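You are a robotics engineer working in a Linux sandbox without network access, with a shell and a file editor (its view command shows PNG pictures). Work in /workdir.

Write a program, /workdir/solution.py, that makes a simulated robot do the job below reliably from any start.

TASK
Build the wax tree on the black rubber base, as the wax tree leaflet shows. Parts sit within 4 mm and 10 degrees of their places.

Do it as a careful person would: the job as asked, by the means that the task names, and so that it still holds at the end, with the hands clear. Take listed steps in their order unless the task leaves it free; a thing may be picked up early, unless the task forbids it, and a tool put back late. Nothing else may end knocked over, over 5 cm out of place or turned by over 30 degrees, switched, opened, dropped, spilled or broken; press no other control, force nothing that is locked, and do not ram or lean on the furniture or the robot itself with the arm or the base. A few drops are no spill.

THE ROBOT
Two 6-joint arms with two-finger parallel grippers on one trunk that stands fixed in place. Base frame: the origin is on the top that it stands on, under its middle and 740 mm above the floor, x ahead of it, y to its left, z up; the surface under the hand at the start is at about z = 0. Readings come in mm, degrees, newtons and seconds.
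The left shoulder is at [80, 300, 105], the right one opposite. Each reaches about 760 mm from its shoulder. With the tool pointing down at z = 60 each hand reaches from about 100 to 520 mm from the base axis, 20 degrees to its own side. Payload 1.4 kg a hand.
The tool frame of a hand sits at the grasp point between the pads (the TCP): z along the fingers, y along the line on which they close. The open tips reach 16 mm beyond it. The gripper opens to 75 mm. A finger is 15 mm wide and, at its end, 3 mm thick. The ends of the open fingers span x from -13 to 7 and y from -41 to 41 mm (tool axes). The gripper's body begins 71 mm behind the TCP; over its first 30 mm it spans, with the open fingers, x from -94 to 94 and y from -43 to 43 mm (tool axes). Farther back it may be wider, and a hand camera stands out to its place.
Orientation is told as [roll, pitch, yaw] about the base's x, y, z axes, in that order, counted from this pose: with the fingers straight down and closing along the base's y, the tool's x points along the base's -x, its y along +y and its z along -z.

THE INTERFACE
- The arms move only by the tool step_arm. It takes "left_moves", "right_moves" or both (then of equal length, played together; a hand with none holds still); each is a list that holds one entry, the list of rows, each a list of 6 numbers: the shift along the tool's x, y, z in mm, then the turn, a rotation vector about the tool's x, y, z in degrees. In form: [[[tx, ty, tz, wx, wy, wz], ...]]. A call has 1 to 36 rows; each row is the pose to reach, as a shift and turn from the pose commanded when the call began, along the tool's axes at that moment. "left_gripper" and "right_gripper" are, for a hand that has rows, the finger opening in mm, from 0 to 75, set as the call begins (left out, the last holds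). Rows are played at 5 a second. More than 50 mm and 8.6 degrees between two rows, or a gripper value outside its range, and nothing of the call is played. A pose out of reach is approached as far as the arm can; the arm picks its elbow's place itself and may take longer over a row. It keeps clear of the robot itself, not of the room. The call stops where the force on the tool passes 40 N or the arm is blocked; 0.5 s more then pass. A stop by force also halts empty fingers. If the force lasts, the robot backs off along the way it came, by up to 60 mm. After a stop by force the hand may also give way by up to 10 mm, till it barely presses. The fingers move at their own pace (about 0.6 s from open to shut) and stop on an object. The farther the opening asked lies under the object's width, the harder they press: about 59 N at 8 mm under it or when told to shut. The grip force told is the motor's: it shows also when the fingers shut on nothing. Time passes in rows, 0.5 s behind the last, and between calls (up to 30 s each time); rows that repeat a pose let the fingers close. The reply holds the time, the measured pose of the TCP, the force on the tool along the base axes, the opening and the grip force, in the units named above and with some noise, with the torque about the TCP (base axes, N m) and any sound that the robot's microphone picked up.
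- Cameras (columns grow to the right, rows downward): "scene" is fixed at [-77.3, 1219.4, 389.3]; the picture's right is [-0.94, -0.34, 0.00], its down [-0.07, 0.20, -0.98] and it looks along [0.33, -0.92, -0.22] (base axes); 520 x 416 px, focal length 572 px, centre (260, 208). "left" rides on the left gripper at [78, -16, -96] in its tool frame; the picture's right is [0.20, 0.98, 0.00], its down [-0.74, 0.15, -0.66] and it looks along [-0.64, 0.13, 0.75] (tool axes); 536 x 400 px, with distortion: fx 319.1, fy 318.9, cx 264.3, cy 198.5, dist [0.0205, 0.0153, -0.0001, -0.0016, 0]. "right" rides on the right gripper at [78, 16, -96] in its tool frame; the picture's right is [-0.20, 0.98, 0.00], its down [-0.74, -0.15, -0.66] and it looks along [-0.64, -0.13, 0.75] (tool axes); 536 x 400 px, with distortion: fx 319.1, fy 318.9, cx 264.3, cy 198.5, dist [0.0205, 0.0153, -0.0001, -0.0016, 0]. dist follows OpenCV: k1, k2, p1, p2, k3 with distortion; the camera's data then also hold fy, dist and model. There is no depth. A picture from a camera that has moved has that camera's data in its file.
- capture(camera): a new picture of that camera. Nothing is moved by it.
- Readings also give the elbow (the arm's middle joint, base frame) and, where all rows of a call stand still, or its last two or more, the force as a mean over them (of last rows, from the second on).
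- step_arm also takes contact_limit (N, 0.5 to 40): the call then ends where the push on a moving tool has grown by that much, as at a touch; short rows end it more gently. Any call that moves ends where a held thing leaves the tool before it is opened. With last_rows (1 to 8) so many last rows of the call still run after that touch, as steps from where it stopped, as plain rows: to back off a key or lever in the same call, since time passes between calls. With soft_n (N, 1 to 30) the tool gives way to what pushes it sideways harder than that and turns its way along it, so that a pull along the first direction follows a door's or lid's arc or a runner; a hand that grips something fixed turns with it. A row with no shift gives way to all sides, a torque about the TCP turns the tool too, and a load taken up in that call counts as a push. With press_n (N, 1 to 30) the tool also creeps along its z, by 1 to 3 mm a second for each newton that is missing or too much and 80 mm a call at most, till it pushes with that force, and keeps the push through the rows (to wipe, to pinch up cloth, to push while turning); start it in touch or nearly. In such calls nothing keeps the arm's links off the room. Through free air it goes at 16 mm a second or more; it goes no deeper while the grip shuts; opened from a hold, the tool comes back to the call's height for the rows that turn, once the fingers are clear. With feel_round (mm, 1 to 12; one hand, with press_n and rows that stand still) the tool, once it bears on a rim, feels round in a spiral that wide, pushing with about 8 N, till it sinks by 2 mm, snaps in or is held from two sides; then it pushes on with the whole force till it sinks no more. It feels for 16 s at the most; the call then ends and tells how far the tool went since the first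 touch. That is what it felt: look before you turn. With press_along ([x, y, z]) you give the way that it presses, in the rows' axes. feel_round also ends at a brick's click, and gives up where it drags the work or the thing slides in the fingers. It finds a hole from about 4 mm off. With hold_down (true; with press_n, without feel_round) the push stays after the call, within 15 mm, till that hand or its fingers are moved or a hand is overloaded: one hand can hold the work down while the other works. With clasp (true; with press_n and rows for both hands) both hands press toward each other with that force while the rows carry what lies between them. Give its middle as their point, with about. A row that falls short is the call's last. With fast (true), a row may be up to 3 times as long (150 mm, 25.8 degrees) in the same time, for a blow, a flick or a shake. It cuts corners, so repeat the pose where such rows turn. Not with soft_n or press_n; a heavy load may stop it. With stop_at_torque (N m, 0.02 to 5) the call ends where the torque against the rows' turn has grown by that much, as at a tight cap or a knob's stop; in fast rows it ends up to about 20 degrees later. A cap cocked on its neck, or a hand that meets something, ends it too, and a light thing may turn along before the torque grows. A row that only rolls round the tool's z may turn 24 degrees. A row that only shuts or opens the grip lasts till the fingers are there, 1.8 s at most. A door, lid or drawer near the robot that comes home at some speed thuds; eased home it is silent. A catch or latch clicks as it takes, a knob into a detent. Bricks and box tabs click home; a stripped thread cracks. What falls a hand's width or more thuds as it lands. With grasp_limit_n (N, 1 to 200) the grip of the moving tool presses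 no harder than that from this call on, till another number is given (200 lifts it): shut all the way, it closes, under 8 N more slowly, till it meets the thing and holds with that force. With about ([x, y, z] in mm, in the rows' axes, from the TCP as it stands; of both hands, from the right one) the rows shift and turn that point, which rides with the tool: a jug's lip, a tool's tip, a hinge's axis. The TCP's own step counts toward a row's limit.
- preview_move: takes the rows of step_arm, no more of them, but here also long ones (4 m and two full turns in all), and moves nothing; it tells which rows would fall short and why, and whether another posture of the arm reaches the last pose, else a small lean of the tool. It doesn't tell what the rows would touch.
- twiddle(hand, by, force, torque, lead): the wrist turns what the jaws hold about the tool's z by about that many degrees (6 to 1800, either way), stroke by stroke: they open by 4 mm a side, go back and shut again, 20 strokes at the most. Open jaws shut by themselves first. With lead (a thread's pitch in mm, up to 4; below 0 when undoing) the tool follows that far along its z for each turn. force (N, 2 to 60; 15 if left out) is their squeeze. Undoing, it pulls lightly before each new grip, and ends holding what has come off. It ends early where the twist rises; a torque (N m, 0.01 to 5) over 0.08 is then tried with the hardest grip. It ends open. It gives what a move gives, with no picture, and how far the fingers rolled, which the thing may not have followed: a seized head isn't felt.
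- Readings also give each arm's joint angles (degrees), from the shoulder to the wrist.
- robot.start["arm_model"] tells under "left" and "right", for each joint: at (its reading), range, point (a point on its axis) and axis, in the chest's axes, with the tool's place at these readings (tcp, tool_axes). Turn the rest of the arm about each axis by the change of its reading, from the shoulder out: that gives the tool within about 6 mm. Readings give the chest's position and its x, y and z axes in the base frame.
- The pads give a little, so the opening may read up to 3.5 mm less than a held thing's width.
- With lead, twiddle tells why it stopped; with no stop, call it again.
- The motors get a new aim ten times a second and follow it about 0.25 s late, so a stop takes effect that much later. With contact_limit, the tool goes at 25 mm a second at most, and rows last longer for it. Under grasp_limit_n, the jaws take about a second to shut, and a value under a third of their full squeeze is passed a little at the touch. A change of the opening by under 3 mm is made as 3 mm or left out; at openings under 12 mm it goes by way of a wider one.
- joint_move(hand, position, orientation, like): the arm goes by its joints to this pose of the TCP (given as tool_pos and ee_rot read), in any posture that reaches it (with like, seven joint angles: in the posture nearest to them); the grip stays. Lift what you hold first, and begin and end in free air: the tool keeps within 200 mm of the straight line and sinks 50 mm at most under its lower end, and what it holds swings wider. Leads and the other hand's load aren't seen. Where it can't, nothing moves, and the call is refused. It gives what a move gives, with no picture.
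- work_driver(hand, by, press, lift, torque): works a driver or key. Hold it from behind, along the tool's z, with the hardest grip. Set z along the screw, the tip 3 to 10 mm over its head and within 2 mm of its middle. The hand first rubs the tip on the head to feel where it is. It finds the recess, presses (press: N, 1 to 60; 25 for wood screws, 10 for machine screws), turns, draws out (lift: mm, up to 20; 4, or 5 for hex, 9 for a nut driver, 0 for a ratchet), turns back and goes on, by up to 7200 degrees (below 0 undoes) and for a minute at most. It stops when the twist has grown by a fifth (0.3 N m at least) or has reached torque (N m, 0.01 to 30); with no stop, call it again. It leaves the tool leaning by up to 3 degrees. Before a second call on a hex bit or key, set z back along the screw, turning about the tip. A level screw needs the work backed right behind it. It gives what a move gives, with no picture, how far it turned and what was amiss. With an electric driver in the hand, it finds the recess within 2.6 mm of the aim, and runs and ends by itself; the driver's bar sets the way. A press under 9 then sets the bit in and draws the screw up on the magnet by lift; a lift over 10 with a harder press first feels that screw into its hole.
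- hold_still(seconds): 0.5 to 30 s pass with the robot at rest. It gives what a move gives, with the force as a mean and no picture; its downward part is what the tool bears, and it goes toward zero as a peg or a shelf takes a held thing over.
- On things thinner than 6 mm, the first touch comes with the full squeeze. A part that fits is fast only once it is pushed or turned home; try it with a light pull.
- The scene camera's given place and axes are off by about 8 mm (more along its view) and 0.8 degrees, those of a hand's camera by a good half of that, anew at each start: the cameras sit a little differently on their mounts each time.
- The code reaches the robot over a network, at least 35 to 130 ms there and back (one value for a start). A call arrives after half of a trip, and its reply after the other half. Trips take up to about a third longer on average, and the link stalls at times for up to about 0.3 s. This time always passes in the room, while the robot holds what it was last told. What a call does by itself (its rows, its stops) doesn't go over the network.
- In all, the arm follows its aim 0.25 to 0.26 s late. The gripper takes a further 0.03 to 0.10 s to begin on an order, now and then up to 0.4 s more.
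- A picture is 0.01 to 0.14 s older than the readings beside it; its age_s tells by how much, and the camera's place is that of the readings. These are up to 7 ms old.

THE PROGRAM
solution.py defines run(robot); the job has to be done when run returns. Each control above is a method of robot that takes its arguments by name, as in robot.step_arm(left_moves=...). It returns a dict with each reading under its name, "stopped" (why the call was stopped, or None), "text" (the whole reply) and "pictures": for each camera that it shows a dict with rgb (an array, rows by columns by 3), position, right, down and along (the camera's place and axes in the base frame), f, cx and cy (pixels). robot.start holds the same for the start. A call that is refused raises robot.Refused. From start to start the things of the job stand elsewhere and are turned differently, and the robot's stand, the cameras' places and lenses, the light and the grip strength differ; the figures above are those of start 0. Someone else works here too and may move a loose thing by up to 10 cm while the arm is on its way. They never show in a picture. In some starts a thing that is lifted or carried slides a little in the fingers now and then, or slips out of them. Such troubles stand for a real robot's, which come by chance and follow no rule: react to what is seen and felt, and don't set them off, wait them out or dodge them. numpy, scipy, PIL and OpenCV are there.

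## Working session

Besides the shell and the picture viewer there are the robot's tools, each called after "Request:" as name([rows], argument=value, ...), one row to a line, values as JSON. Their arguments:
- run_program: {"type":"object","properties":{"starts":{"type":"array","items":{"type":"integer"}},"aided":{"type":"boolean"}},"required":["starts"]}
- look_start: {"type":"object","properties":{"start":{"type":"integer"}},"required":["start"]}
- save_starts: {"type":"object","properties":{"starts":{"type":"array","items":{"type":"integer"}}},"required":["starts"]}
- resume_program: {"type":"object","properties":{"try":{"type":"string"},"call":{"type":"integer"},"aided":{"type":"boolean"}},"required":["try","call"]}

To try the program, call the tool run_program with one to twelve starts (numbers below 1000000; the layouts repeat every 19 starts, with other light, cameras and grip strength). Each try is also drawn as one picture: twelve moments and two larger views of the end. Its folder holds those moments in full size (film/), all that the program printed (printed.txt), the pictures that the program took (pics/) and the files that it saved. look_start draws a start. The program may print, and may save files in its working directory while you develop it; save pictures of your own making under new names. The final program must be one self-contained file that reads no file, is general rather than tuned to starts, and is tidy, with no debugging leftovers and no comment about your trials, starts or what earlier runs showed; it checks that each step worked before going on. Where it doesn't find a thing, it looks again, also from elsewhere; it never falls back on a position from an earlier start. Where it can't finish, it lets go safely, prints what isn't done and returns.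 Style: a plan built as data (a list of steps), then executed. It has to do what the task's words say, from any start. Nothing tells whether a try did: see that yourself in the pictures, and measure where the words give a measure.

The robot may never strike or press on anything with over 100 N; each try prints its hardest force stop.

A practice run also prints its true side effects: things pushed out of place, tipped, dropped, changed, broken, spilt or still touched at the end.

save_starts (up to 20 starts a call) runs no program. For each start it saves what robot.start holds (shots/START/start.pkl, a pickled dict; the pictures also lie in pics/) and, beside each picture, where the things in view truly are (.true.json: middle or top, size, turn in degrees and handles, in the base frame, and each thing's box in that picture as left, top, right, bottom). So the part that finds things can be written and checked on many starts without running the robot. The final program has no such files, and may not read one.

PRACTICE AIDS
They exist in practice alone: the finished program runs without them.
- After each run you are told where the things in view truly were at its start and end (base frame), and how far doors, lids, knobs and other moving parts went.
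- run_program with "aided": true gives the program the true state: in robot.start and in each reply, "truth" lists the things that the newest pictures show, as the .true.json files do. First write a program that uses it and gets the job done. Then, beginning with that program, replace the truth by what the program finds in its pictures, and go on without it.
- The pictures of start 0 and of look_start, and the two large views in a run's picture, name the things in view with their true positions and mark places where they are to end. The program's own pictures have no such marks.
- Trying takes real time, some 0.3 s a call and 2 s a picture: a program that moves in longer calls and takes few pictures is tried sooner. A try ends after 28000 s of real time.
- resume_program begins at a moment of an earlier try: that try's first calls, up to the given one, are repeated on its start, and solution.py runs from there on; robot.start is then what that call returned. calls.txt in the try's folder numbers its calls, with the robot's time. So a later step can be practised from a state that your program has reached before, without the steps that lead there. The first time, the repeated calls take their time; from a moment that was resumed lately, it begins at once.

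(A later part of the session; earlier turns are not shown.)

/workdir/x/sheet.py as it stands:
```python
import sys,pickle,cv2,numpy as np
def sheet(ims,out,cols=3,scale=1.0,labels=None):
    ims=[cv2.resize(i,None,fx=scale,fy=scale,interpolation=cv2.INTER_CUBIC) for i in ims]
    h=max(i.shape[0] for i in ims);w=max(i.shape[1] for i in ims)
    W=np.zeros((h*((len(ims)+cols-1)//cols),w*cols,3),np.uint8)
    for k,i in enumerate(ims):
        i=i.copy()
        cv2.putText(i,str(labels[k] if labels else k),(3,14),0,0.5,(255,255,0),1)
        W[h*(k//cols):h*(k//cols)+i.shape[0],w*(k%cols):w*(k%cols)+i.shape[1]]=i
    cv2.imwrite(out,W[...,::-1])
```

```bash
cd /workdir; cmp solution.py final_candidate_3.py && echo same; ls runs | tail -15; ls runs/071_start156; cat runs/071_start156/printed.txt
```

```text
same
070_start143
070_start144
070_start145
071_start146
071_start147
071_start148
071_start149
071_start150
071_start151
071_start152
071_start153
071_start154
071_start155
071_start156
071_start157
calls.txt
film
film.png
pics
printed.txt
solution.py
Trying again: stopped in row 5 (left hand): the held thing left the tool; the commanded pose is now the measured one.
Trying again: the ring is not where it should be.
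Trying again: the ring is not where it should be.
Trying again: the ring sits badly in the hand.
Trying again: the ring sits badly in the hand.
Trying again: the ring sits badly in the hand.
Trying again: the ring sits badly in the hand.
Trying again: the ring sits badly in the hand.
Trying again: the ring sits badly in the hand.
Trying again: the ring sits badly in the hand.
Trying again: no way is seen to set the rings into the first wheel.
Trying again: no way is seen to set the rings into the first wheel.
Trying again: no way is seen to set the rings into the first wheel.
Trying again: stopped in row 9 (left hand): the held thing left the tool; the commanded pose is now the measured one.
Not done: set the rings into the first wheel.
```

View /workdir/runs/071_start156/film.png

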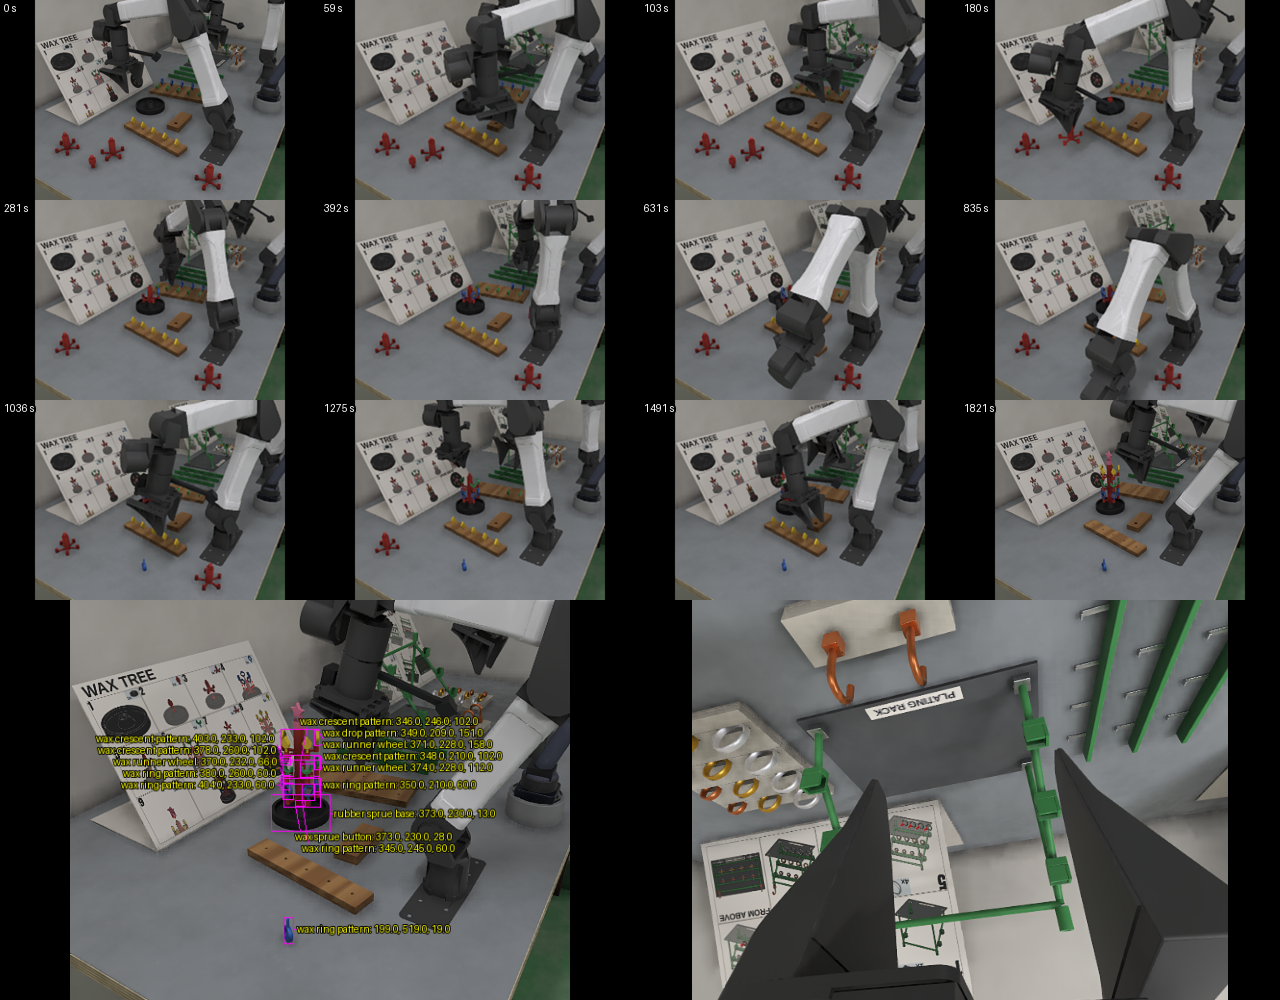

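View /workdir/runs/071_start157/film.png

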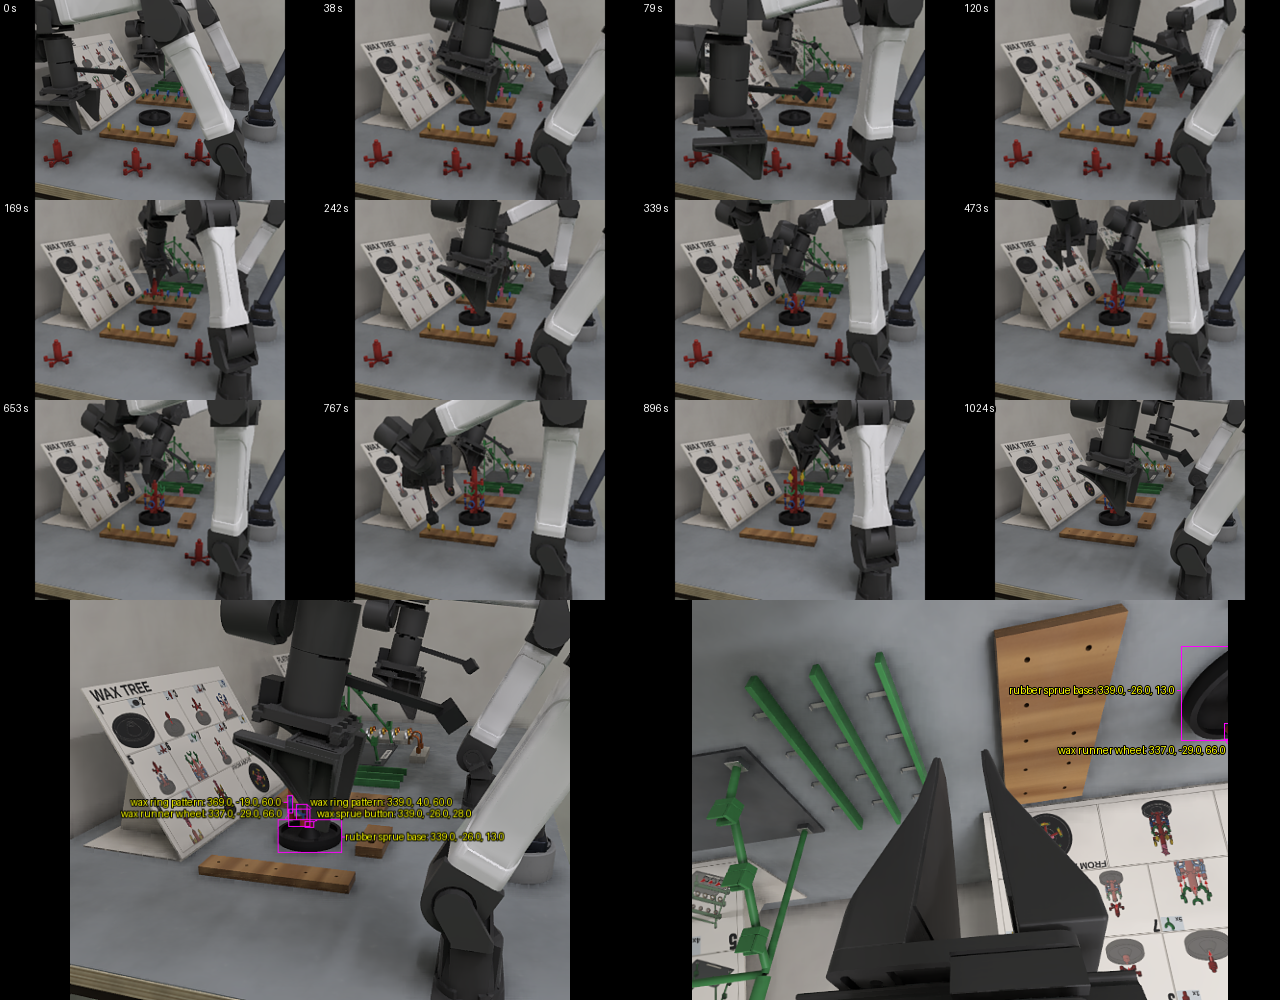

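```bash
cd /workdir; wc -l src/*.py; cat src/j_plan.py
```

```text
   121 src/a_geometry.py
   171 src/b_shapes.py
   104 src/c_kinematics.py
   149 src/d_belief.py
   195 src/e_picture.py
   166 src/f_arm.py
   333 src/g_world.py
   227 src/h_pilot.py
   452 src/i_skills.py
   259 src/j_plan.py
  2177 total
# ---------------------------------------------------------------- the job

Step = namedtuple('Step', 'title part count level seats play')
Step.__doc__ = """Sets some parts of one kind. The seats are poses on the part of the trunk at that level, where the base is
at 0. A part that is twisted by more than the play gets straightened."""

CUPS = [spoke @ shift([0, CUP_CIRCLE, 3.4]) for spoke in SPOKES]
PLAN = [
    Step('set the sprue button into the base', 'button', 1, 0, [shift(8.1 * Z)], 60),
    Step('set the first wheel on the button', 'wheel', 1, 1, [shift(30 * Z) @ turn(yaw * Z) for yaw in range(0, 72, 6)], 8),
    Step('set the rings into the first wheel', 'ring', 5, 2, CUPS, 6),
    Step('set the second wheel on the first', 'wheel', 1, 2, [shift(46 * Z)], 4),
    Step('set the crescents into the second wheel', 'crescent', 5, 3, CUPS, 6),
    Step('set the third wheel on the second', 'wheel', 1, 3, [shift(46 * Z)], 4),
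    Step('set the drops into the third wheel', 'drop', 5, 4, CUPS, 6),
    Step('set the star on top', 'star', 1, 4, [shift(46 * Z) @ spoke for spoke in SPOKES], 7),
]


class Builder(Fitter):
    """Works through a plan, and sets right what goes wrong on the way."""

    SPARE_TRIES, TOUCH_UPS, SWEEPS, DEAD_ENDS = 25, 2, 4, 3

    def __init__(self, robot, plan):
        super().__init__(robot)
        self.plan, self.reopened = plan, set()
        self.touch_ups, self.detours, self.sweeps, self.dead_ends = Counter(), Counter(), Counter(), Counter()

    def trunk(self):
        """The base and the parts that are stacked on its axis, from below."""
        bases = sorted(self.loose('base'), key=lambda base: (len(self.borne(base)), len(base.sights)))[-1:]
        parts = [thing for base in bases for thing in self.borne(base) if not thing.kind.foot]
        return bases + sorted(parts, key=lambda thing: len(thing.stack()))

    def seats(self, step):
        """A step's seats. All along the trunk they are in line with the first wheel."""
        trunk = self.trunk()
        return [Seat(parent, pose, step.play, trunk[2] if step.count == 1 and step.level > 2 else None)
                for parent in trunk[step.level:][:1] for pose in step.seats]

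    def cover(self, step):
        """The parts of the trunk that lie over a step's parts."""
        return self.trunk()[step.level + 1 + (step.count == 1):]

    def sitting(self, step):
        """The parts that a step has set so far, with their seats."""
        seats = self.seats(step)
        return {thing: min(seats, key=lambda seat: seat.distance(thing))
                for thing in self.things if seats and thing.parent is seats[0].parent and thing.name == step.part}

    def free(self, step):
        taken = self.sitting(step).values()
        return [seat for seat in self.seats(step) if len(taken) < step.count and not any(seat.pose is each.pose for each in taken)]

    def holds(self, step):
        return sum(seat.holds(thing) for thing, seat in self.sitting(step).items()) == step.count

    def askew(self, step):
        """The parts of a step that are worth setting right, with their seats. One that is out of bounds gets twice the tries,
        and is worth taking a single part off the tree again."""
        cover = self.cover(step)
        if cover and (self.borne(cover[0]) or step.title in self.reopened or self.holds(step)):
            return {}

        def need(thing, seat):
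            return seat.skews(thing) if seat.has_home(thing) and seat.holds(thing) else 2

        return {thing: seat for thing, seat in self.sitting(step).items()
                if self.touch_ups[thing] < self.TOUCH_UPS * need(thing, seat)}

    def supply(self, step):
        """The parts off the tree that may serve in a step. A wheel that bears patterns belongs to their tier."""
        patterns = [each.part for each in self.plan if each.level == step.level + 1]
        things = [thing for thing in self.things if thing.name == step.part and thing.proven and not thing.stack()[1:]]
        return ([thing for thing in things if any(each.name in patterns for each in self.borne(thing))]
                or [thing for thing in things if not self.borne(thing)])

    def missing(self, steps):
        """What has yet to be found for some steps."""
        wanted = Counter(['base'] + [step.part for step in steps for _ in range(step.count)])
        return wanted - Counter(thing.name for thing in self.things if thing.proven and (thing.parent or not thing.misses))

    def outlook(self, step, seat):
        """How awkward the patterns of the later steps will be if this step's part goes into a seat."""
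        cost = 0
        for later in self.plan:
            if later.count > 1 and self.loose(later.part):
                parts = sorted(self.loose(later.part), key=lambda thing: thing.pose[0, 3])
                thing, tier = parts[len(parts) // 2], seat.pose @ shift(46 * (later.level - step.level - 1) * Z)
                transfers = self.transfers(thing, thing.pose, [Seat(seat.parent, tier @ pose) for pose in later.seats])
                cost += sum(min(transfer.cost, 60) ** 2 / 30 for transfer in transfers)
        return cost

    def rescue(self, step, thing):
        """The next transfer for a part that is hard to bring. It may go by way of the table, or another may make room for it."""
        sitting, free = self.sitting(step), self.free(step)
        moves = {tenant: cheapest(self.transfers(tenant, tenant.place(), free)) for tenant in sitting}
        seats = free + [seat._replace(tenant=tenant) for tenant, seat in sitting.items() if moves[tenant].cost < self.AWKWARD]
        relay = self.relay(thing, seats)
        relay = relay._replace(cost=relay.cost + self.AWKWARD / 2 * self.detours[thing])
        best = cheapest(self.transfers(thing, thing.place(), seats) + [relay])
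        return moves.get(best.seat and best.seat.tenant, best)

    def choose(self, step):
        """The next transfer: the easiest where there is a choice, and the hardest first where all have to be made.
        If there seem to be too many patterns, those count that were seen the most."""
        things = sorted(self.supply(step), key=lambda thing: -len(thing.sights))[:len(self.free(step)) if step.count > 1 else None]
        best = cheapest(self.rescue(step, thing) for thing in things if thing.kind.foot and fallen(thing.pose))
        if best.cost < np.inf:
            return best
        table = [self.transfers(thing, thing.place(), self.free(step)) for thing in things]
        by_seat, by_thing = ([best for best in map(cheapest, rows) if best.cost < self.AWKWARD] for rows in (zip(*table), table))
        if not by_seat:
            return cheapest(self.rescue(step, thing) for thing in things)
        if step.count > 1:
            return max(by_seat + by_thing, key=lambda transfer: transfer.cost)
        return min(by_seat, key=lambda transfer: transfer.cost + (len(by_seat) > 1 and self.outlook(step, transfer.seat)))

    def places_for(self, thing, steps):
        return [seat for step in steps if thing in self.supply(step) and not self.cover(step) for seat in self.free(step)]

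    def removal(self):
        """The transfer that takes the top of the trunk down to the table."""
        top = self.trunk()[-1]
        return cheapest(self.transfers(top, top.place(), self.rests(top, np.eye(4))))

    def cramped(self, step, thing):
        """Whether a part has fallen into a tight spot, from which it is hard to take."""
        return (fallen(thing.pose) and self.space(thing.middle()[None], self.obstacles([thing]))[0] < 25
                and self.rescue(step, thing).cost > self.AWKWARD)

    def dislodge(self, step, things):
        """Sweeps one of some parts of a step out of its spot. Tells whether it did."""
        swept = self.sweeps[step.title] < self.SWEEPS and any(map(self.sweep, things))
        self.sweeps[step.title] += swept
        return swept

    def bring(self, step):
        """Brings one of a step's parts; what covers its seats has to come off first, and one in a tight spot has to come out."""
        transfer = NO_TRANSFER
        if self.supply(step) and self.cover(step):
            transfer = self.removal()
        elif self.supply(step) and self.free(step):
            if self.dislodge(step, (thing for thing in self.supply(step) if self.cramped(step, thing))):
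                return
            transfer = self.choose(step)
            if transfer.cost > 4 * self.AWKWARD and step.count == 1 and self.dislodge(step, self.supply(step)):
                return
        if transfer.cost == np.inf:
            self.dead_ends[step.title] += 1
            raise Trouble(f'no way is seen to {step.title}')
        self.move(*transfer[1:])
        self.detours[transfer.thing] += not transfer.seat.parent

    def touch_up(self, step):
        """Makes a move to set one of a step's parts right, if that is called for and can be done. Tells whether it did."""
        for thing, seat in self.askew(step).items():
            if self.cover(step):
                self.reopened.add(step.title)
                transfer = self.removal()
                if transfer.cost < self.AWKWARD:
                    self.move(*transfer[1:])
                return True
            home, place, grips = seat.has_home(thing), thing.place(), None
            if home and thing.kind.foot:
                place = seat.midway(thing)
                grips = [next(self.grips(thing.kind, place))]
            transfer, = self.transfers(thing, place, [seat], grips)
            if transfer.cost < (self.AWKWARD if home and seat.holds(thing) else np.inf):
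                self.touch_ups[thing] += 1
                (self.straighten if home else self.move)(*transfer[1:])
                return True
        return False

    def advance(self, steps):
        """Makes the next move that some steps need. Tells whether they need none."""
        due = [step for step in steps if len(self.sitting(step)) < step.count][:1]
        for arm in self.arms:
            if arm.held:
                self.deliver(arm, self.places_for(arm.held, due))
                return False
        for step in steps:
            if step in due:
                self.bring(step)
                return False
            if self.touch_up(step):
                return False
        return True

    def recover(self):
        """Gets the hands clear after a mishap, feels whether they still hold anything, and looks for what is gone."""
        for arm in self.arms:
            if arm.held:
                arm.grip(0)
                arm.held.loosen(self.jolt(arm.held))
                if arm.opening < 2:
                    self.lose(arm, self.places_for(arm.held, self.plan))
            balls = self.obstacles(self.load(arm))
            if self.clearance(arm, arm.joints[None], arm.opening, balls)[0] < 15 or arm.tool.place()[2, 3] < 70:
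                arm.lift(45)
            arm.settle()
            self.look(arm, explore=True)
        self.survey(lambda: not self.missing(self.plan), self.MOST_VIEWS // 5)

    def persist(self, action, tries):
        """Repeats an action till it succeeds, and recovers from its troubles. Tells whether it did."""
        for _ in range(tries):
            try:
                if action():
                    return True
            except (Trouble, self.robot.Refused) as trouble:
                print(f'Trying again: {trouble}.')
                with suppress(Trouble, self.robot.Refused):
                    self.recover()
        return False

    def take_stock(self):
        self.survey(lambda: self.loose('leaflet') and not self.missing(self.plan))
        return not self.missing(self.plan)

    def do(self, steps):
        """Does the last of some steps, and sees to it that the earlier ones still hold."""
        def attempt():
            hopeful = [step for step in steps if self.dead_ends[step.title] < self.DEAD_ENDS]
            self.survey(lambda: not self.missing(hopeful), self.MOST_VIEWS // (3 if any(map(self.supply, hopeful)) else 1))
            if not self.missing(self.plan):
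                self.losses.clear()
            return self.advance(hopeful)

        return self.persist(attempt, steps[-1].count + self.SPARE_TRIES)

    def withdraw(self):
        """Puts down what a hand still holds, and folds the arms."""
        for arm in self.arms:
            if arm.held:
                self.deliver(arm, [])
            self.travel(arm, TUCKED)
        return True

    def build(self):
        """Gives the steps that are not done."""
        for arm in self.arms:
            arm.settle()
            self.look(arm, explore=True)
        self.persist(self.take_stock, 3)
        for count in range(1, len(self.plan) + 1):
            if not self.do(self.plan[:count]):
                break
        self.persist(self.withdraw, 4)
        return [step for step in self.plan if not self.holds(step)]


def run(robot):
    undone = Builder(robot, PLAN).build()
    for step in undone:
        print(f'Not done: {step.title}.')
    if not undone:
        print('The wax tree stands as the leaflet shows it.')
```

```bash
cd /workdir; cat src/i_skills.py
```

```text
# ---------------------------------------------------------------- picking and putting

Transfer = namedtuple('Transfer', 'cost arm thing grasp width seat', defaults=[None] * 5)
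NO_TRANSFER = Transfer(np.inf)
Offset = namedtuple('Offset', 'beside height tilt twist')


def cheapest(transfers):
    return min(transfers, key=lambda transfer: transfer.cost, default=NO_TRANSFER)


def erect(kind, place):
    """The place from which a part is drawn up: a slanted stem would jam in its hole."""
    if not kind.foot or fallen(place):
        return place
    pivot = kind.depth / 2 * Z
    return shift(carry(place, pivot)) @ turn(heading(place[:3, 0]) * Z) @ shift(-pivot)


class Seat(namedtuple('Seat', 'parent pose play datum tenant', defaults=[180, None, None])):
    """Where a part belongs: a pose on another thing or on the table, and the twist that it may have there.
    With a datum, the pose counts as if the parent were in line with that thing. A tenant has to be moved out first."""

    @property
    def fineness(self):
        """The twist to aim for."""
        return 0.2 + self.play / 5

    def place(self):
        below = self.parent.place() if self.parent else np.eye(4)
        twist = Seat(None, below).offset(self.datum).twist if self.datum else 0
        return below @ turn(twist * Z) @ self.pose

    def turns(self, thing):
        """The seats in which a thing looks as it does in this one; if it sits there already, the nearest alone."""
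        seats = [self._replace(pose=self.pose @ turn(yaw * Z)) for yaw in range(0, 360, thing.kind.period or 20)]
        if self.parent and thing.parent is self.parent:
            return [min(seats, key=lambda seat: norm(seat.pose - thing.pose))]
        return seats

    def offset(self, thing):
        pose = inv(self.place()) @ thing.place()
        return Offset(norm(pose[:2, 3]), pose[2, 3], lean(pose), wrap(heading(pose[:3, 0]), thing.kind.period or 1))

    def midway(self, thing):
        """The place between a thing in this seat and where it should be."""
        return thing.place() @ motion(six_of(inv(thing.place()) @ self.turns(thing)[0].place()) / 2)

    def distance(self, thing):
        return norm(np.multiply(self.offset(thing), [1, 1, 0.1, 0.1]))

    def has_home(self, thing):
        """Whether a thing is all the way in, however it is twisted."""
        beside, height, tilt, _ = self.offset(thing)
        return max(beside, abs(height)) < 2.5 and tilt < 18

    def skews(self, thing):
        return abs(self.offset(thing).twist) > self.play

    def holds(self, thing):
        """Whether a thing sits within the 4 mm and 10 degrees that are asked for."""
        beside, height, tilt, twist = self.offset(thing)
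        return np.hypot(beside, height) < 4 and max(tilt, abs(twist)) < 10


class Fitter(Pilot):
    """Takes parts and sets them into their seats."""

    AWKWARD = 90  # a transfer that costs more may be better made by way of the table
    WIDE, NARROW = 24, 12  # how much wider than a part the fingers open
    PLOUGH, TIPS = 8, 15.3  # their opening when they push a part, and how far they reach beyond the tool's centre
    SQUEEZE, TOUCH = 30, 4  # N
    GROPING = {'contact_limit': 25}  # for moves down among the boards
    CREEP = [0.2, 0.05, 0.2, 0.4, 1, 0.4]  # how a part may shift between the pads as it is pulled or pushed

    def hold_costs(self, arm, poses, opening, balls):
        """How awkward it is to work in each pose; infinite where it can't be done."""
        joints = arm.solve(poses)
        costs, left = np.full(poses.shape[:-2], np.inf), leeway(joints)
        can = left > 4
        if can.any():
            clear, corners = self.clearance(arm, joints[can], opening, balls, False), self.corners(arm, joints[can], opening, False)
            berths = np.minimum(5 - hand_wire(opening)[:, 2] / 3, 12)  # the tips are guided more finely than the rest
            scrape = (self.ground.height(corners, berths) - corners[..., 2]).max(1)
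            body, elbow = carry(poses[can], HAND.points)[..., 2].min(1), joints[can][:, 2]
            wants = np.maximum([9 - clear, 4.5 - clear, scrape, scrape - 5, 40 - body, 25 - self.room(corners), 80 - elbow], 0)
            cost = (30 / left[can] + [1 / 3, 10, 1 / 3, 4, 1 / 60, 1 / 15, 1 / 150] @ wants ** 2
                    + 3 * (norm(poses[can][:, :3, 3] - arm.stand[:3, 3], axis=1) / 400) ** 4)
            costs[can] = np.where((clear > 1) & (body > 2), cost, np.inf)
        return costs

    def gape(self, thing, width):
        return width + (self.NARROW if thing.parent or fallen(thing.pose) else self.WIDE)

    @staticmethod
    def grips(kind, place):
        """For each way to grip a part at a place: the width, the tool's poses, and how awkward each of them is.
        With the camera tilted far up, the part hides its own lower end."""
        for grip in kind.grips:
            headings = grip.headings or heading(place[2]) + np.arange(0, 360, 180 if fallen(place) else 10)
            yaws, tilts = grid(headings, range(-120, 121) if fallen(place) else range(-60, 76, 5)).T
            costs = grip.cost + np.minimum(((tilts - 22) / 14) ** 2, 25) + 2 * np.clip(-15 - tilts, 0, 25)
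            yield grip.width, place @ grasp_pose(grip.height, yaws, tilts), costs

    @staticmethod
    def grabs(kind, place):
        """Like `grips`, for taking a fallen part from above at any angle, which is good enough to shift it."""
        points, choices = carry(place, kind.shape.wire(2)), grid((0, 180), (-40, -30, -15, 0, 15, 30, 40))
        for slant, aside in grid(range(-75, 91, 15), (-5, 0, 5)):
            frame = shift(carry(place, kind.grips[0].height * Z)) @ turn((heading(place[:3, 2]) + slant) * Z) @ shift(aside * X)
            along, across, _ = carry(inv(frame), points).T
            low, high = np.percentile(across[np.abs(along) < 6], [0, 100])
            poses = frame @ shift((low + high) / 2 * Y) @ grasp_pose(0, *choices.T)
            yield high - low, poses, abs(slant) / 8 + 2 * abs(aside) + (choices[:, 1] / 20) ** 2

    def transfers(self, thing, place, seats, grips=None):
        """For each seat the easiest way to get a thing into it from a place with one grasp; the tips keep off the ground."""
        best, balls, heights = [NO_TRANSFER] * len(seats), self.obstacles([thing]), carry(place, thing.kind.shape.points)[:, 2]
        stages = np.array([[place], [erect(thing.kind, place)]])
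        for arm, (width, poses, costs) in itertools.product(self.arms, grips or self.grips(thing.kind, place)):
            gape = self.gape(thing, width)
            tips = carry(poses, grid((-7, 7), (-gape / 2, gape / 2), [self.TIPS]))[..., 2].min(1)
            rise = np.maximum(heights.min() + min(0.13 * np.ptp(heights), 3) - tips, 0)
            grasps = inv(place) @ shift(np.outer(rise, Z)) @ poses
            costs = (np.where(np.abs(poses[:, 2, 1]) < 0.2, costs + rise, np.inf)
                     + self.hold_costs(arm, stages @ grasps, gape, balls).max(0))
            for tried in thing.tries if norm((place - thing.place())[:3, 3]) < 3 else ():
                alike = np.einsum('nij,ij->nj', grasps[:, :3, 1:3], tried[:3, 1:3]) ** 8
                costs += alike[:, 0] * (8 * alike[:, 1] + 30 * fallen(place))
            can = np.isfinite(costs)
            if can.any():
                best = [cheapest([rival, self.delivery(arm, thing, grasps[can], costs[can], width, seat)])
                        for rival, seat in zip(best, seats)]
        return best

    def delivery(self, arm, thing, grasps, costs, width, seat):
        """The best of some grasps for working at a seat."""
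        turns, balls = seat.turns(thing), self.obstacles([thing, seat.tenant] + self.borne(thing))
        poses = np.array([turned.place() for turned in turns])[:, None] @ grasps
        costs = costs + self.hold_costs(arm, poses, width + self.NARROW, balls) + 40 * bool(seat.tenant)
        way, grasp = np.unravel_index(costs.argmin(), costs.shape)
        return Transfer(costs.min(), arm, thing, grasps[grasp], width, turns[way])

    def space(self, points, balls):
        """How much free table there is round each point."""
        from_balls = (cdist(points, balls[:, :3]) - balls[:, 3]).min(1)
        return np.min([self.ground.margin(points), self.ground.end - points[:, 1],
                       self.room(points[:, None]) - 40, from_balls], axis=0)

    def rests(self, thing, pose):
        """Seats on free spots of the table that have a thing as in a pose, but at all headings."""
        balls, shape = self.obstacles([thing] + self.borne(thing)), thing.kind.shape
        pose = shift(-np.r_[carry(pose, shape.middle)[:2], carry(pose, shape.points)[:, 2].min()]) @ pose
        points, seats = Ground.POINTS, []
        space = self.space(points, balls) - shape.radius
        merits = np.minimum(space, 60) - np.abs(points[:, 0] - 320) / 8 - norm(points - thing.middle(), axis=1) / 20
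        for _ in range(6):
            if space.max() > 8:
                spot = points[space > 8][merits[space > 8].argmax()]
                seats += [Seat(None, shift(spot) @ turn(yaw * Z) @ pose) for yaw in range(0, 360, 30)]
                space[norm(points - spot, axis=1) < 100] = 0
        return seats

    def relay(self, thing, seats):
        """The transfer to the place on the table from which a thing is best brought to one of its seats.
        A pattern whose faces are upright is laid on its edge; any other ends up on its face."""
        kind, place = thing.kind, thing.place()
        edgewise = kind.foot and abs(place[2, 1]) < 0.25

        def sequel(pose):
            if kind.foot and not edgewise:
                pose = shift([*pose[:2, 3], 3]) @ turn((heading(pose[:3, 2]) + 90) * Z) @ tipped(*ON_FACE)
            return min(cheapest(self.transfers(thing, pose, seats)).cost, 300) + 100 * bool(kind.foot and not fallen(place))

        rests = self.rests(thing, tipped(*ON_EDGE) if edgewise else place)
        firsts = self.transfers(thing, place, rests, fallen(place) and self.grabs(kind, place))
        return cheapest(first._replace(cost=first.cost + sequel(first.seat.pose)) for first in firsts if first.cost < np.inf)

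    def servo(self, arm, look, goal, point, tolerance, patience=30):
        """Nudges an arm till `look()` shows it in the posture `goal()`. The tolerance widens as the tries go by."""
        least = np.inf
        for tries in range(patience):
            look()
            rates = arm.strictness(point, tolerance)
            error = norm(rates @ (goal() - arm.joints))
            least = min(least, error)
            if least > 3 + 40 / (1 + tries) and tries > 3:
                break
            if error < 1.3 + 1.5 * tries / patience or not arm.mend(goal(), rates):
                return
        raise Astray(f'the {arm.side} hand does not come to rest at its goal')

    def confirm(self, arms, *things):
        """Looks with some arms, makes sure that their pictures do not speak against some things, and gives all that they show."""
        judged, seen = [], []
        for arm in arms:
            verdicts = self.look(arm, steady=seen)
            judged += verdicts
            seen += filter(verdicts.get, verdicts)
        for thing in things:
            if thing not in seen and (thing in judged or thing not in self.things):
                raise Trouble(f'the {thing.name} is not where it should be')
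        return seen

    def eye(self, arms, target, *things):
        """Like `confirm`, but the target, or some of the stack that it belongs to, has to be seen."""
        if not any(seen.stack()[-1] is target.stack()[-1] for seen in self.confirm(arms, target, *things)):
            self.judge(target.stack()[-1], False, arms[0].camera.place()[:3, 3])
            raise Trouble(f'the {target.name} is not in sight')

    def shake(self, thing):
        """Allows for what a touch may have done to a thing and to all below it."""
        for each in thing.stack():
            each.loosen(self.jolt(each) * (0.05 if each.parent else 0.005))

    def approach(self, arm, thing, grasp, width):
        """Brings the open fingers down round a thing. A fallen one may be out of sight behind a board."""
        def goal(height):
            return raised(arm.solve(thing.place() @ grasp), height)

        thing.tries.append(grasp)
        self.travel(arm, goal(65), self.gape(thing, width))
        self.confirm([arm], thing)
        arm.glide(goal(32), pace=0.6)
        look, options = (self.confirm, self.GROPING) if fallen(thing.place()) else (self.eye, {})
        look([arm], thing)
        arm.glide(goal(3), pace=0.6, **options)

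    def seize(self, arm, thing, grasp, width):
        """Shuts the fingers on the thing between them; on the tree it does so gently. A fallen thing is tried even
        if something keeps the hand from the very spot, and it may swing round between the pads."""
        askew = fallen(thing.place())
        with suppress(Astray if askew else ()):
            self.servo(arm, lambda: self.confirm([arm], thing), lambda: arm.solve(thing.place() @ grasp), PINCH,
                       [0.4, 0.4, 1.5, 0.8, 0.8, 2] if thing.parent else [0.9, 0.9, 1.5, 2, 2, 3], 6 if askew else 30)
        arm.grip(0, grasp_limit_n=self.TOUCH if thing.parent else self.SQUEEZE)
        self.shake(thing)
        if not (2 if askew else width - 4) < arm.opening < width + 4:
            arm.grip(self.gape(thing, width))
            if askew:
                self.judge(thing, False, arm.camera.place()[:3, 3])
            raise Trouble(f'the fingers did not close on the {thing.name}')
        thing.attach(arm.tool)
        arm.held, arm.deliveries = thing, 0
        thing.loosen(self.slide(thing, [1.5, 1.5, 1, 10, 5, 10] if askew else [0.4, 1.2, 0.4, 2, 1.5, 3]))
        self.confirm([arm], thing)

    def stem_is_free(self, arm):
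        """Whether the lower end of the held pattern shows."""
        picture, colour = self.capture(arm), arm.held.kind.colour
        end = picture.paint([Solid(colour, Shape([stem(5)]), arm.held.seen_from(arm.camera)[0])])
        return cv2.mean(picture.likeness[colour], end)[0] > 0.2

    def pick(self, arm, thing, grasp, width):
        """Takes a thing up. A pattern that brings its board along is put back."""
        home, plugged = Seat(thing.parent, thing.pose), thing.kind.foot and not fallen(thing.pose)
        self.approach(arm, thing, grasp, width)
        self.seize(arm, thing, grasp, width)
        if home.parent:
            arm.grip(0, grasp_limit_n=self.SQUEEZE)
        if plugged and slanted(thing.place()):
            arm.glide(raised(arm.solve(erect(thing.kind, thing.place()) @ inv(thing.pose)), 1), pace=0.4, straight=True)
        below = arm.joints
        arm.lift(55)
        thing.loosen(self.slide(thing, self.CREEP))
        self.confirm([arm], thing)
        if plugged and arm.opening > 2 and not self.stem_is_free(arm):
            arm.glide(below, pace=0.3, straight=True)
            self.release(arm, home)
            raise Trouble(f'the {thing.name} sticks in its hole')

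    def move(self, arm, thing, grasp, width, seat):
        self.pick(arm, thing, grasp, width)
        self.deliver(arm, [seat])

    def strokes(self, thing):
        """The ways to push a thing toward free table with the fingertips, as (cost, arm, first pose, last pose)."""
        balls, points = self.obstacles([thing]), carry(thing.pose, thing.kind.shape.wire(2))
        centre = carry(thing.pose, thing.kind.grips[0].height * Z) * (1 - Z)
        angles = grid(range(-40, 41, 10), (-20, 0, 20), range(0, 360, 20))
        hands = turn(angles * Z) @ turn(angles * (1 - Z)) @ FINGERS_DOWN @ shift(-self.TIPS * Z)
        tips = carry(hands, grid((-7, 7), (-7, 7), [self.TIPS]))[..., 2].min(1)
        hands = shift(np.outer(max(points[:, 2].min(), 0) + 0.5 - tips, Z)) @ hands
        for frame in shift(centre) @ turn(np.outer(range(0, 360, 15), Z)):
            along, across, _ = carry(inv(frame), points).T
            spots = carry(frame, np.outer([along[np.abs(across) < 8].min() - 10, 20, 40, 60], X))
            space = self.space(spots[1:], balls)
            for arm in self.arms if space[-1] > 8 else ():
                poses = shift(spots)[:, None] @ hands
                costs = self.hold_costs(arm, poses, self.PLOUGH, balls).max(0) + tips ** 2 / 2
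                best = costs.argmin()
                yield costs[best] + (np.maximum(8 - space, 0) ** 2).sum() - min(space[-1], 40), arm, poses[0, best], poses[-1, best]

    def sweep(self, thing):
        """Pushes a thing out of a tight spot, where it has to be found anew. Tells whether there was a way."""
        cost, arm, *poses = min(self.strokes(thing), key=lambda stroke: stroke[0], default=(np.inf, None))
        if cost > 2 * self.AWKWARD:
            return False
        self.travel(arm, raised(arm.solve(poses[0]), 50), self.PLOUGH)
        for pose in poses:
            self.look(arm)
            arm.glide(arm.solve(pose), pace=0.3, straight=True, **self.GROPING)
        arm.lift(55)
        if thing in self.things:
            self.forget(thing)
        return True

    def straighten(self, arm, thing, grasp, width, seat):
        """Turns a part in its seat till it is in line, unless a close look shows that it is."""
        self.approach(arm, thing, inv(thing.place()) @ seat.midway(thing) @ grasp if thing.kind.foot else grasp, width)
        self.confirm([arm], thing)
        if seat.skews(thing):
            (self.square if thing.kind.foot else self.turn_back)(arm, thing, grasp, width, seat)
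        self.leave([arm], thing)

    def square(self, arm, thing, grasp, width, seat):
        """Lets the pads bring a pattern into line without gripping it."""
        self.servo(arm, lambda: self.look(arm), lambda: arm.solve(seat.place() @ grasp), PINCH, [0.6, 0.6, 1.5, 1.5, 1.5, 1.5])
        for opening in width + 4, width, width + 4, self.gape(thing, width):
            arm.grip(opening, grasp_limit_n=self.TOUCH)
        thing.pose = seat.pose
        thing.loosen(2 * self.jolt(thing))

    def turn_back(self, arm, thing, grasp, width, seat):
        self.seize(arm, thing, grasp, width)
        place = shift(Z / 2) @ seat.place()
        with suppress(Trouble):
            self.servo(arm, lambda: self.look(arm), lambda: arm.solve(place @ inv(thing.pose)), thing.pose[:3, 3],
                       [0.5, 0.5, 1, 0.6, 0.6, seat.fineness])
        self.release(arm, seat)

    def deliver(self, arm, seats):
        """Brings the held thing to the easiest of some seats. If this grasp is no good for that, it goes on the table."""
        thing = arm.held

        def best(choices):
            return cheapest(self.delivery(arm, thing, inv(thing.pose)[None], 0, arm.opening, seat) for seat in choices)

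        arm.deliveries += 1 + len(thing.misses)
        transfer = best(seats if arm.deliveries < 4 else [])
        for pose in [np.eye(4)] * (not thing.kind.foot) + [thing.place(), FINGERS_DOWN @ thing.pose]:
            if transfer.cost > self.AWKWARD and arm.deliveries > 1:
                transfer = cheapest([transfer, best(self.rests(thing, pose))])
        if transfer.cost == np.inf:
            raise Trouble(f'the {thing.name} sits badly in the hand')
        if transfer.seat.parent:
            self.put(arm, transfer.seat)
        else:
            self.lay(arm, transfer.seat)

    def release(self, arm, seat):
        """Lets go in two stages, so that the part sinks into its seat between the pads."""
        thing = arm.held
        for opening in arm.opening + np.array([3.3, self.NARROW]):
            arm.grip(opening)
        arm.held = None
        thing.attach(seat.parent)
        thing.pose = shift((seat.pose - thing.pose)[2, 3] * Z) @ thing.pose
        thing.loosen(variance([0.3, 0.3, 2, 3, 3, 3] if seat.parent else [1.5, 1.5, 1.5, 3, 3, 3]))

    def leave(self, arms, thing):
        """Takes the first arm's open hand off a part on the tree, and sees how the part sits."""
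        self.shake(thing.parent)
        self.confirm(arms)
        arms[0].lift(50)
        self.shake(thing)
        for below in thing.stack()[1:-1]:
            below.come_to_rest()
        self.eye(arms, thing.parent, thing)

    def lose(self, arm, seats):
        """Gives up the thing that has left a hand. If it was over a seat, it is looked for there first."""
        thing, arm.held = arm.held, None
        for seat in sorted(seats, key=lambda seat: seat.distance(thing))[:1]:
            if seat.offset(thing).beside < 5:
                thing.attach(seat.parent)
                thing.pose, thing.misses = seat.pose, [Z]
                return
        self.forget(thing)

    def lay(self, arm, seat):
        """Lays the held thing down on the table."""
        self.travel(arm, raised(arm.solve(seat.pose @ inv(arm.held.pose)), 45))
        self.look(arm)
        arm.glide(raised(arm.solve(seat.pose @ inv(arm.held.pose)), 2), pace=0.4, straight=True)
        arm.held.tries.clear()
        self.release(arm, seat)
        arm.lift(55)
        self.look(arm)

    def put(self, arm, seat):
        """Lines the held part up over its seat, lowers it well into it, and lets go. The tree is loose and bears no push."""
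        thing, depth = arm.held, arm.held.kind.depth

        def tip():
            return thing.pose[:3, 3]

        def entry():
            return arm.solve(seat.place() @ shift((depth - 1) * Z) @ inv(thing.pose))

        def gap():
            """How far over the rim the part is lined up; the longer the arm's lever, the more its nudges stray."""
            return max(arm.rates(tip())[2, 1] ** 2 / 12, 3)

        def hover(extra=0):
            return entry() + SHOULDER * (1 + gap() + extra) / arm.rates(tip())[2, 1]

        def height():
            return seat.offset(thing).height

        def look():
            self.eye(eyes, seat.parent, thing)

        def feel():
            thing.loosen(self.slide(thing, self.CREEP))
            self.shake(seat.parent)
            look()

        def enter():
            self.servo(arm, look, hover, tip(), [0.25, 0.25, gap() / 2, 1.3, 1.3, seat.fineness])
            above, level = arm.joints, seat.place()
            for _ in range(3):
                arm.sink(tip(), height() - depth + 4.2)
                feel()
                beside = seat.offset(thing).beside
                tipping = lean(inv(level) @ seat.place()) * bool(thing.kind.foot)  # a stem on a cup's rim tips the wheel
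                if height() < depth - max(1.5 + 2 * tipping, 2.5) and beside < 2.5:
                    return True
                if beside > (0.9 if height() > depth - 1.2 else 2.5) or tipping > 0.9:
                    break
            arm.nudge((above - arm.joints) * SHOULDER)
            feel()
            return False

        self.travel(arm, raised(entry(), 45))
        self.confirm([arm], thing, seat.parent)
        eyes = [arm] + self.watch(arm, carry(seat.place(), (depth + 5) * Z), entry())
        look()
        arm.glide(hover(gap()), pace=0.6, straight=True)
        if not any(enter() for _ in range(4)):
            raise Trouble(f'the {thing.name} does not find its seat')
        for force in [] if thing.kind.foot else [0, 2, 6]:
            if height() < 3.5:
                break
            way = arm.rates(tip())[:3, 1]
            if not force and (height() - 2) * norm(way[:2]) < -way[2]:
                arm.sink(tip(), height() - 2)
            else:
                arm.press(raised(arm.joints, 1 - height()), tip(), force)
            feel()
        self.release(arm, seat)
        self.leave(eyes, thing)
```

```bash
cd /workdir; cat dev/pp.py; cat dev/devsol.py; cat dev/fresh_plain.py; cat dev/resume.py; cat dev/job.txt; grep -n "left the tool" runs/071_start156/calls.txt | head; wc -l runs/071_start156/calls.txt; ls runs/071_start156/pics | wc -l; sed -n 1,5p runs/071_start156/calls.txt
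```

```text
import sys,glob,cv2
sys.path.insert(0,'/workdir/x')
from sheet import sheet
# usage: pp.py run:start cols scale a-b[:step] ...
r,s=sys.argv[1].split(':')
run=glob.glob(f'/workdir/runs/{int(r):03d}_start{s}')[0]
allf={(int(f.split('/')[-1].split('_')[0]),f.split('_')[-1][:-4]):f for f in glob.glob(run+'/pics/*.png')}
ns=[]
for a in sys.argv[4:]:
    a,st=(a.split(':')+['1'])[:2]
    lo,hi=(a.split('-')*2)[:2];ns+=[n for n in sorted(allf) if int(lo)<=n[0]<=int(hi)][::int(st)]
sheet([cv2.resize(cv2.imread(allf[n])[...,::-1],(536,400)) for n in ns],'/workdir/v/a.png',int(sys.argv[2]),float(sys.argv[3]),[str(n) for n in ns])
import sys; sys.path.insert(0,'/workdir/dev')
from util import *
import traceback
def go(W,first,last=8):
    for count in range(first,last+1):
        if not W.do(W.plan[:count]): break
    W.persist(W.withdraw,4)
    print('Not done',[s.title for s in W.plan if not W.holds(s)])
def run(robot):
    R=Rec(robot);instrument(R)
    try:
        if robot.start['time_s']>0: exec(open('/workdir/dev/resume.py').read(),dict(globals(),R=R))
        else: exec(open('/workdir/dev/fresh.py').read(),dict(globals(),R=R))
    except Exception: traceback.print_exc(file=sys.stdout)
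    print('\n'*60+' '*3000)
wax.run(R)
import os,glob
st=os.getcwd().split('start')[-1] if 'start' in os.getcwd() else None
print('CWD',os.getcwd())
J=eval(open('/workdir/dev/job.txt').read())
key=min(J,key=lambda j:abs(float([l for l in open(f'/workdir/runs/{j[0]}/calls.txt') if l.startswith(f'{j[1]} ')][0].split()[1])-R.start['time_s']))
W,_=load(f'/workdir/runs/{key[0]}/ck_{key[1]}.pkl',R)
step=W.plan[key[2]-1];n0=len(W.sitting(step));oadv=Builder.advance
def adv(s,steps):
    if len(s.sitting(step))>=n0+key[3] and not any(a.held for a in s.arms): tree(s);raise SystemError('enough')
    return oadv(s,steps)
Builder.advance=adv
go(W,key[2],key[2])
[('067_start125',1450,8,1),('067_start125',414,3,1)]
1397 runs/071_start156/calls.txt
1340
1 0.7 s joint_move
2 0.8 s capture
3 1.8 s joint_move
4 1.8 s capture
5 4.2 s step_arm
```

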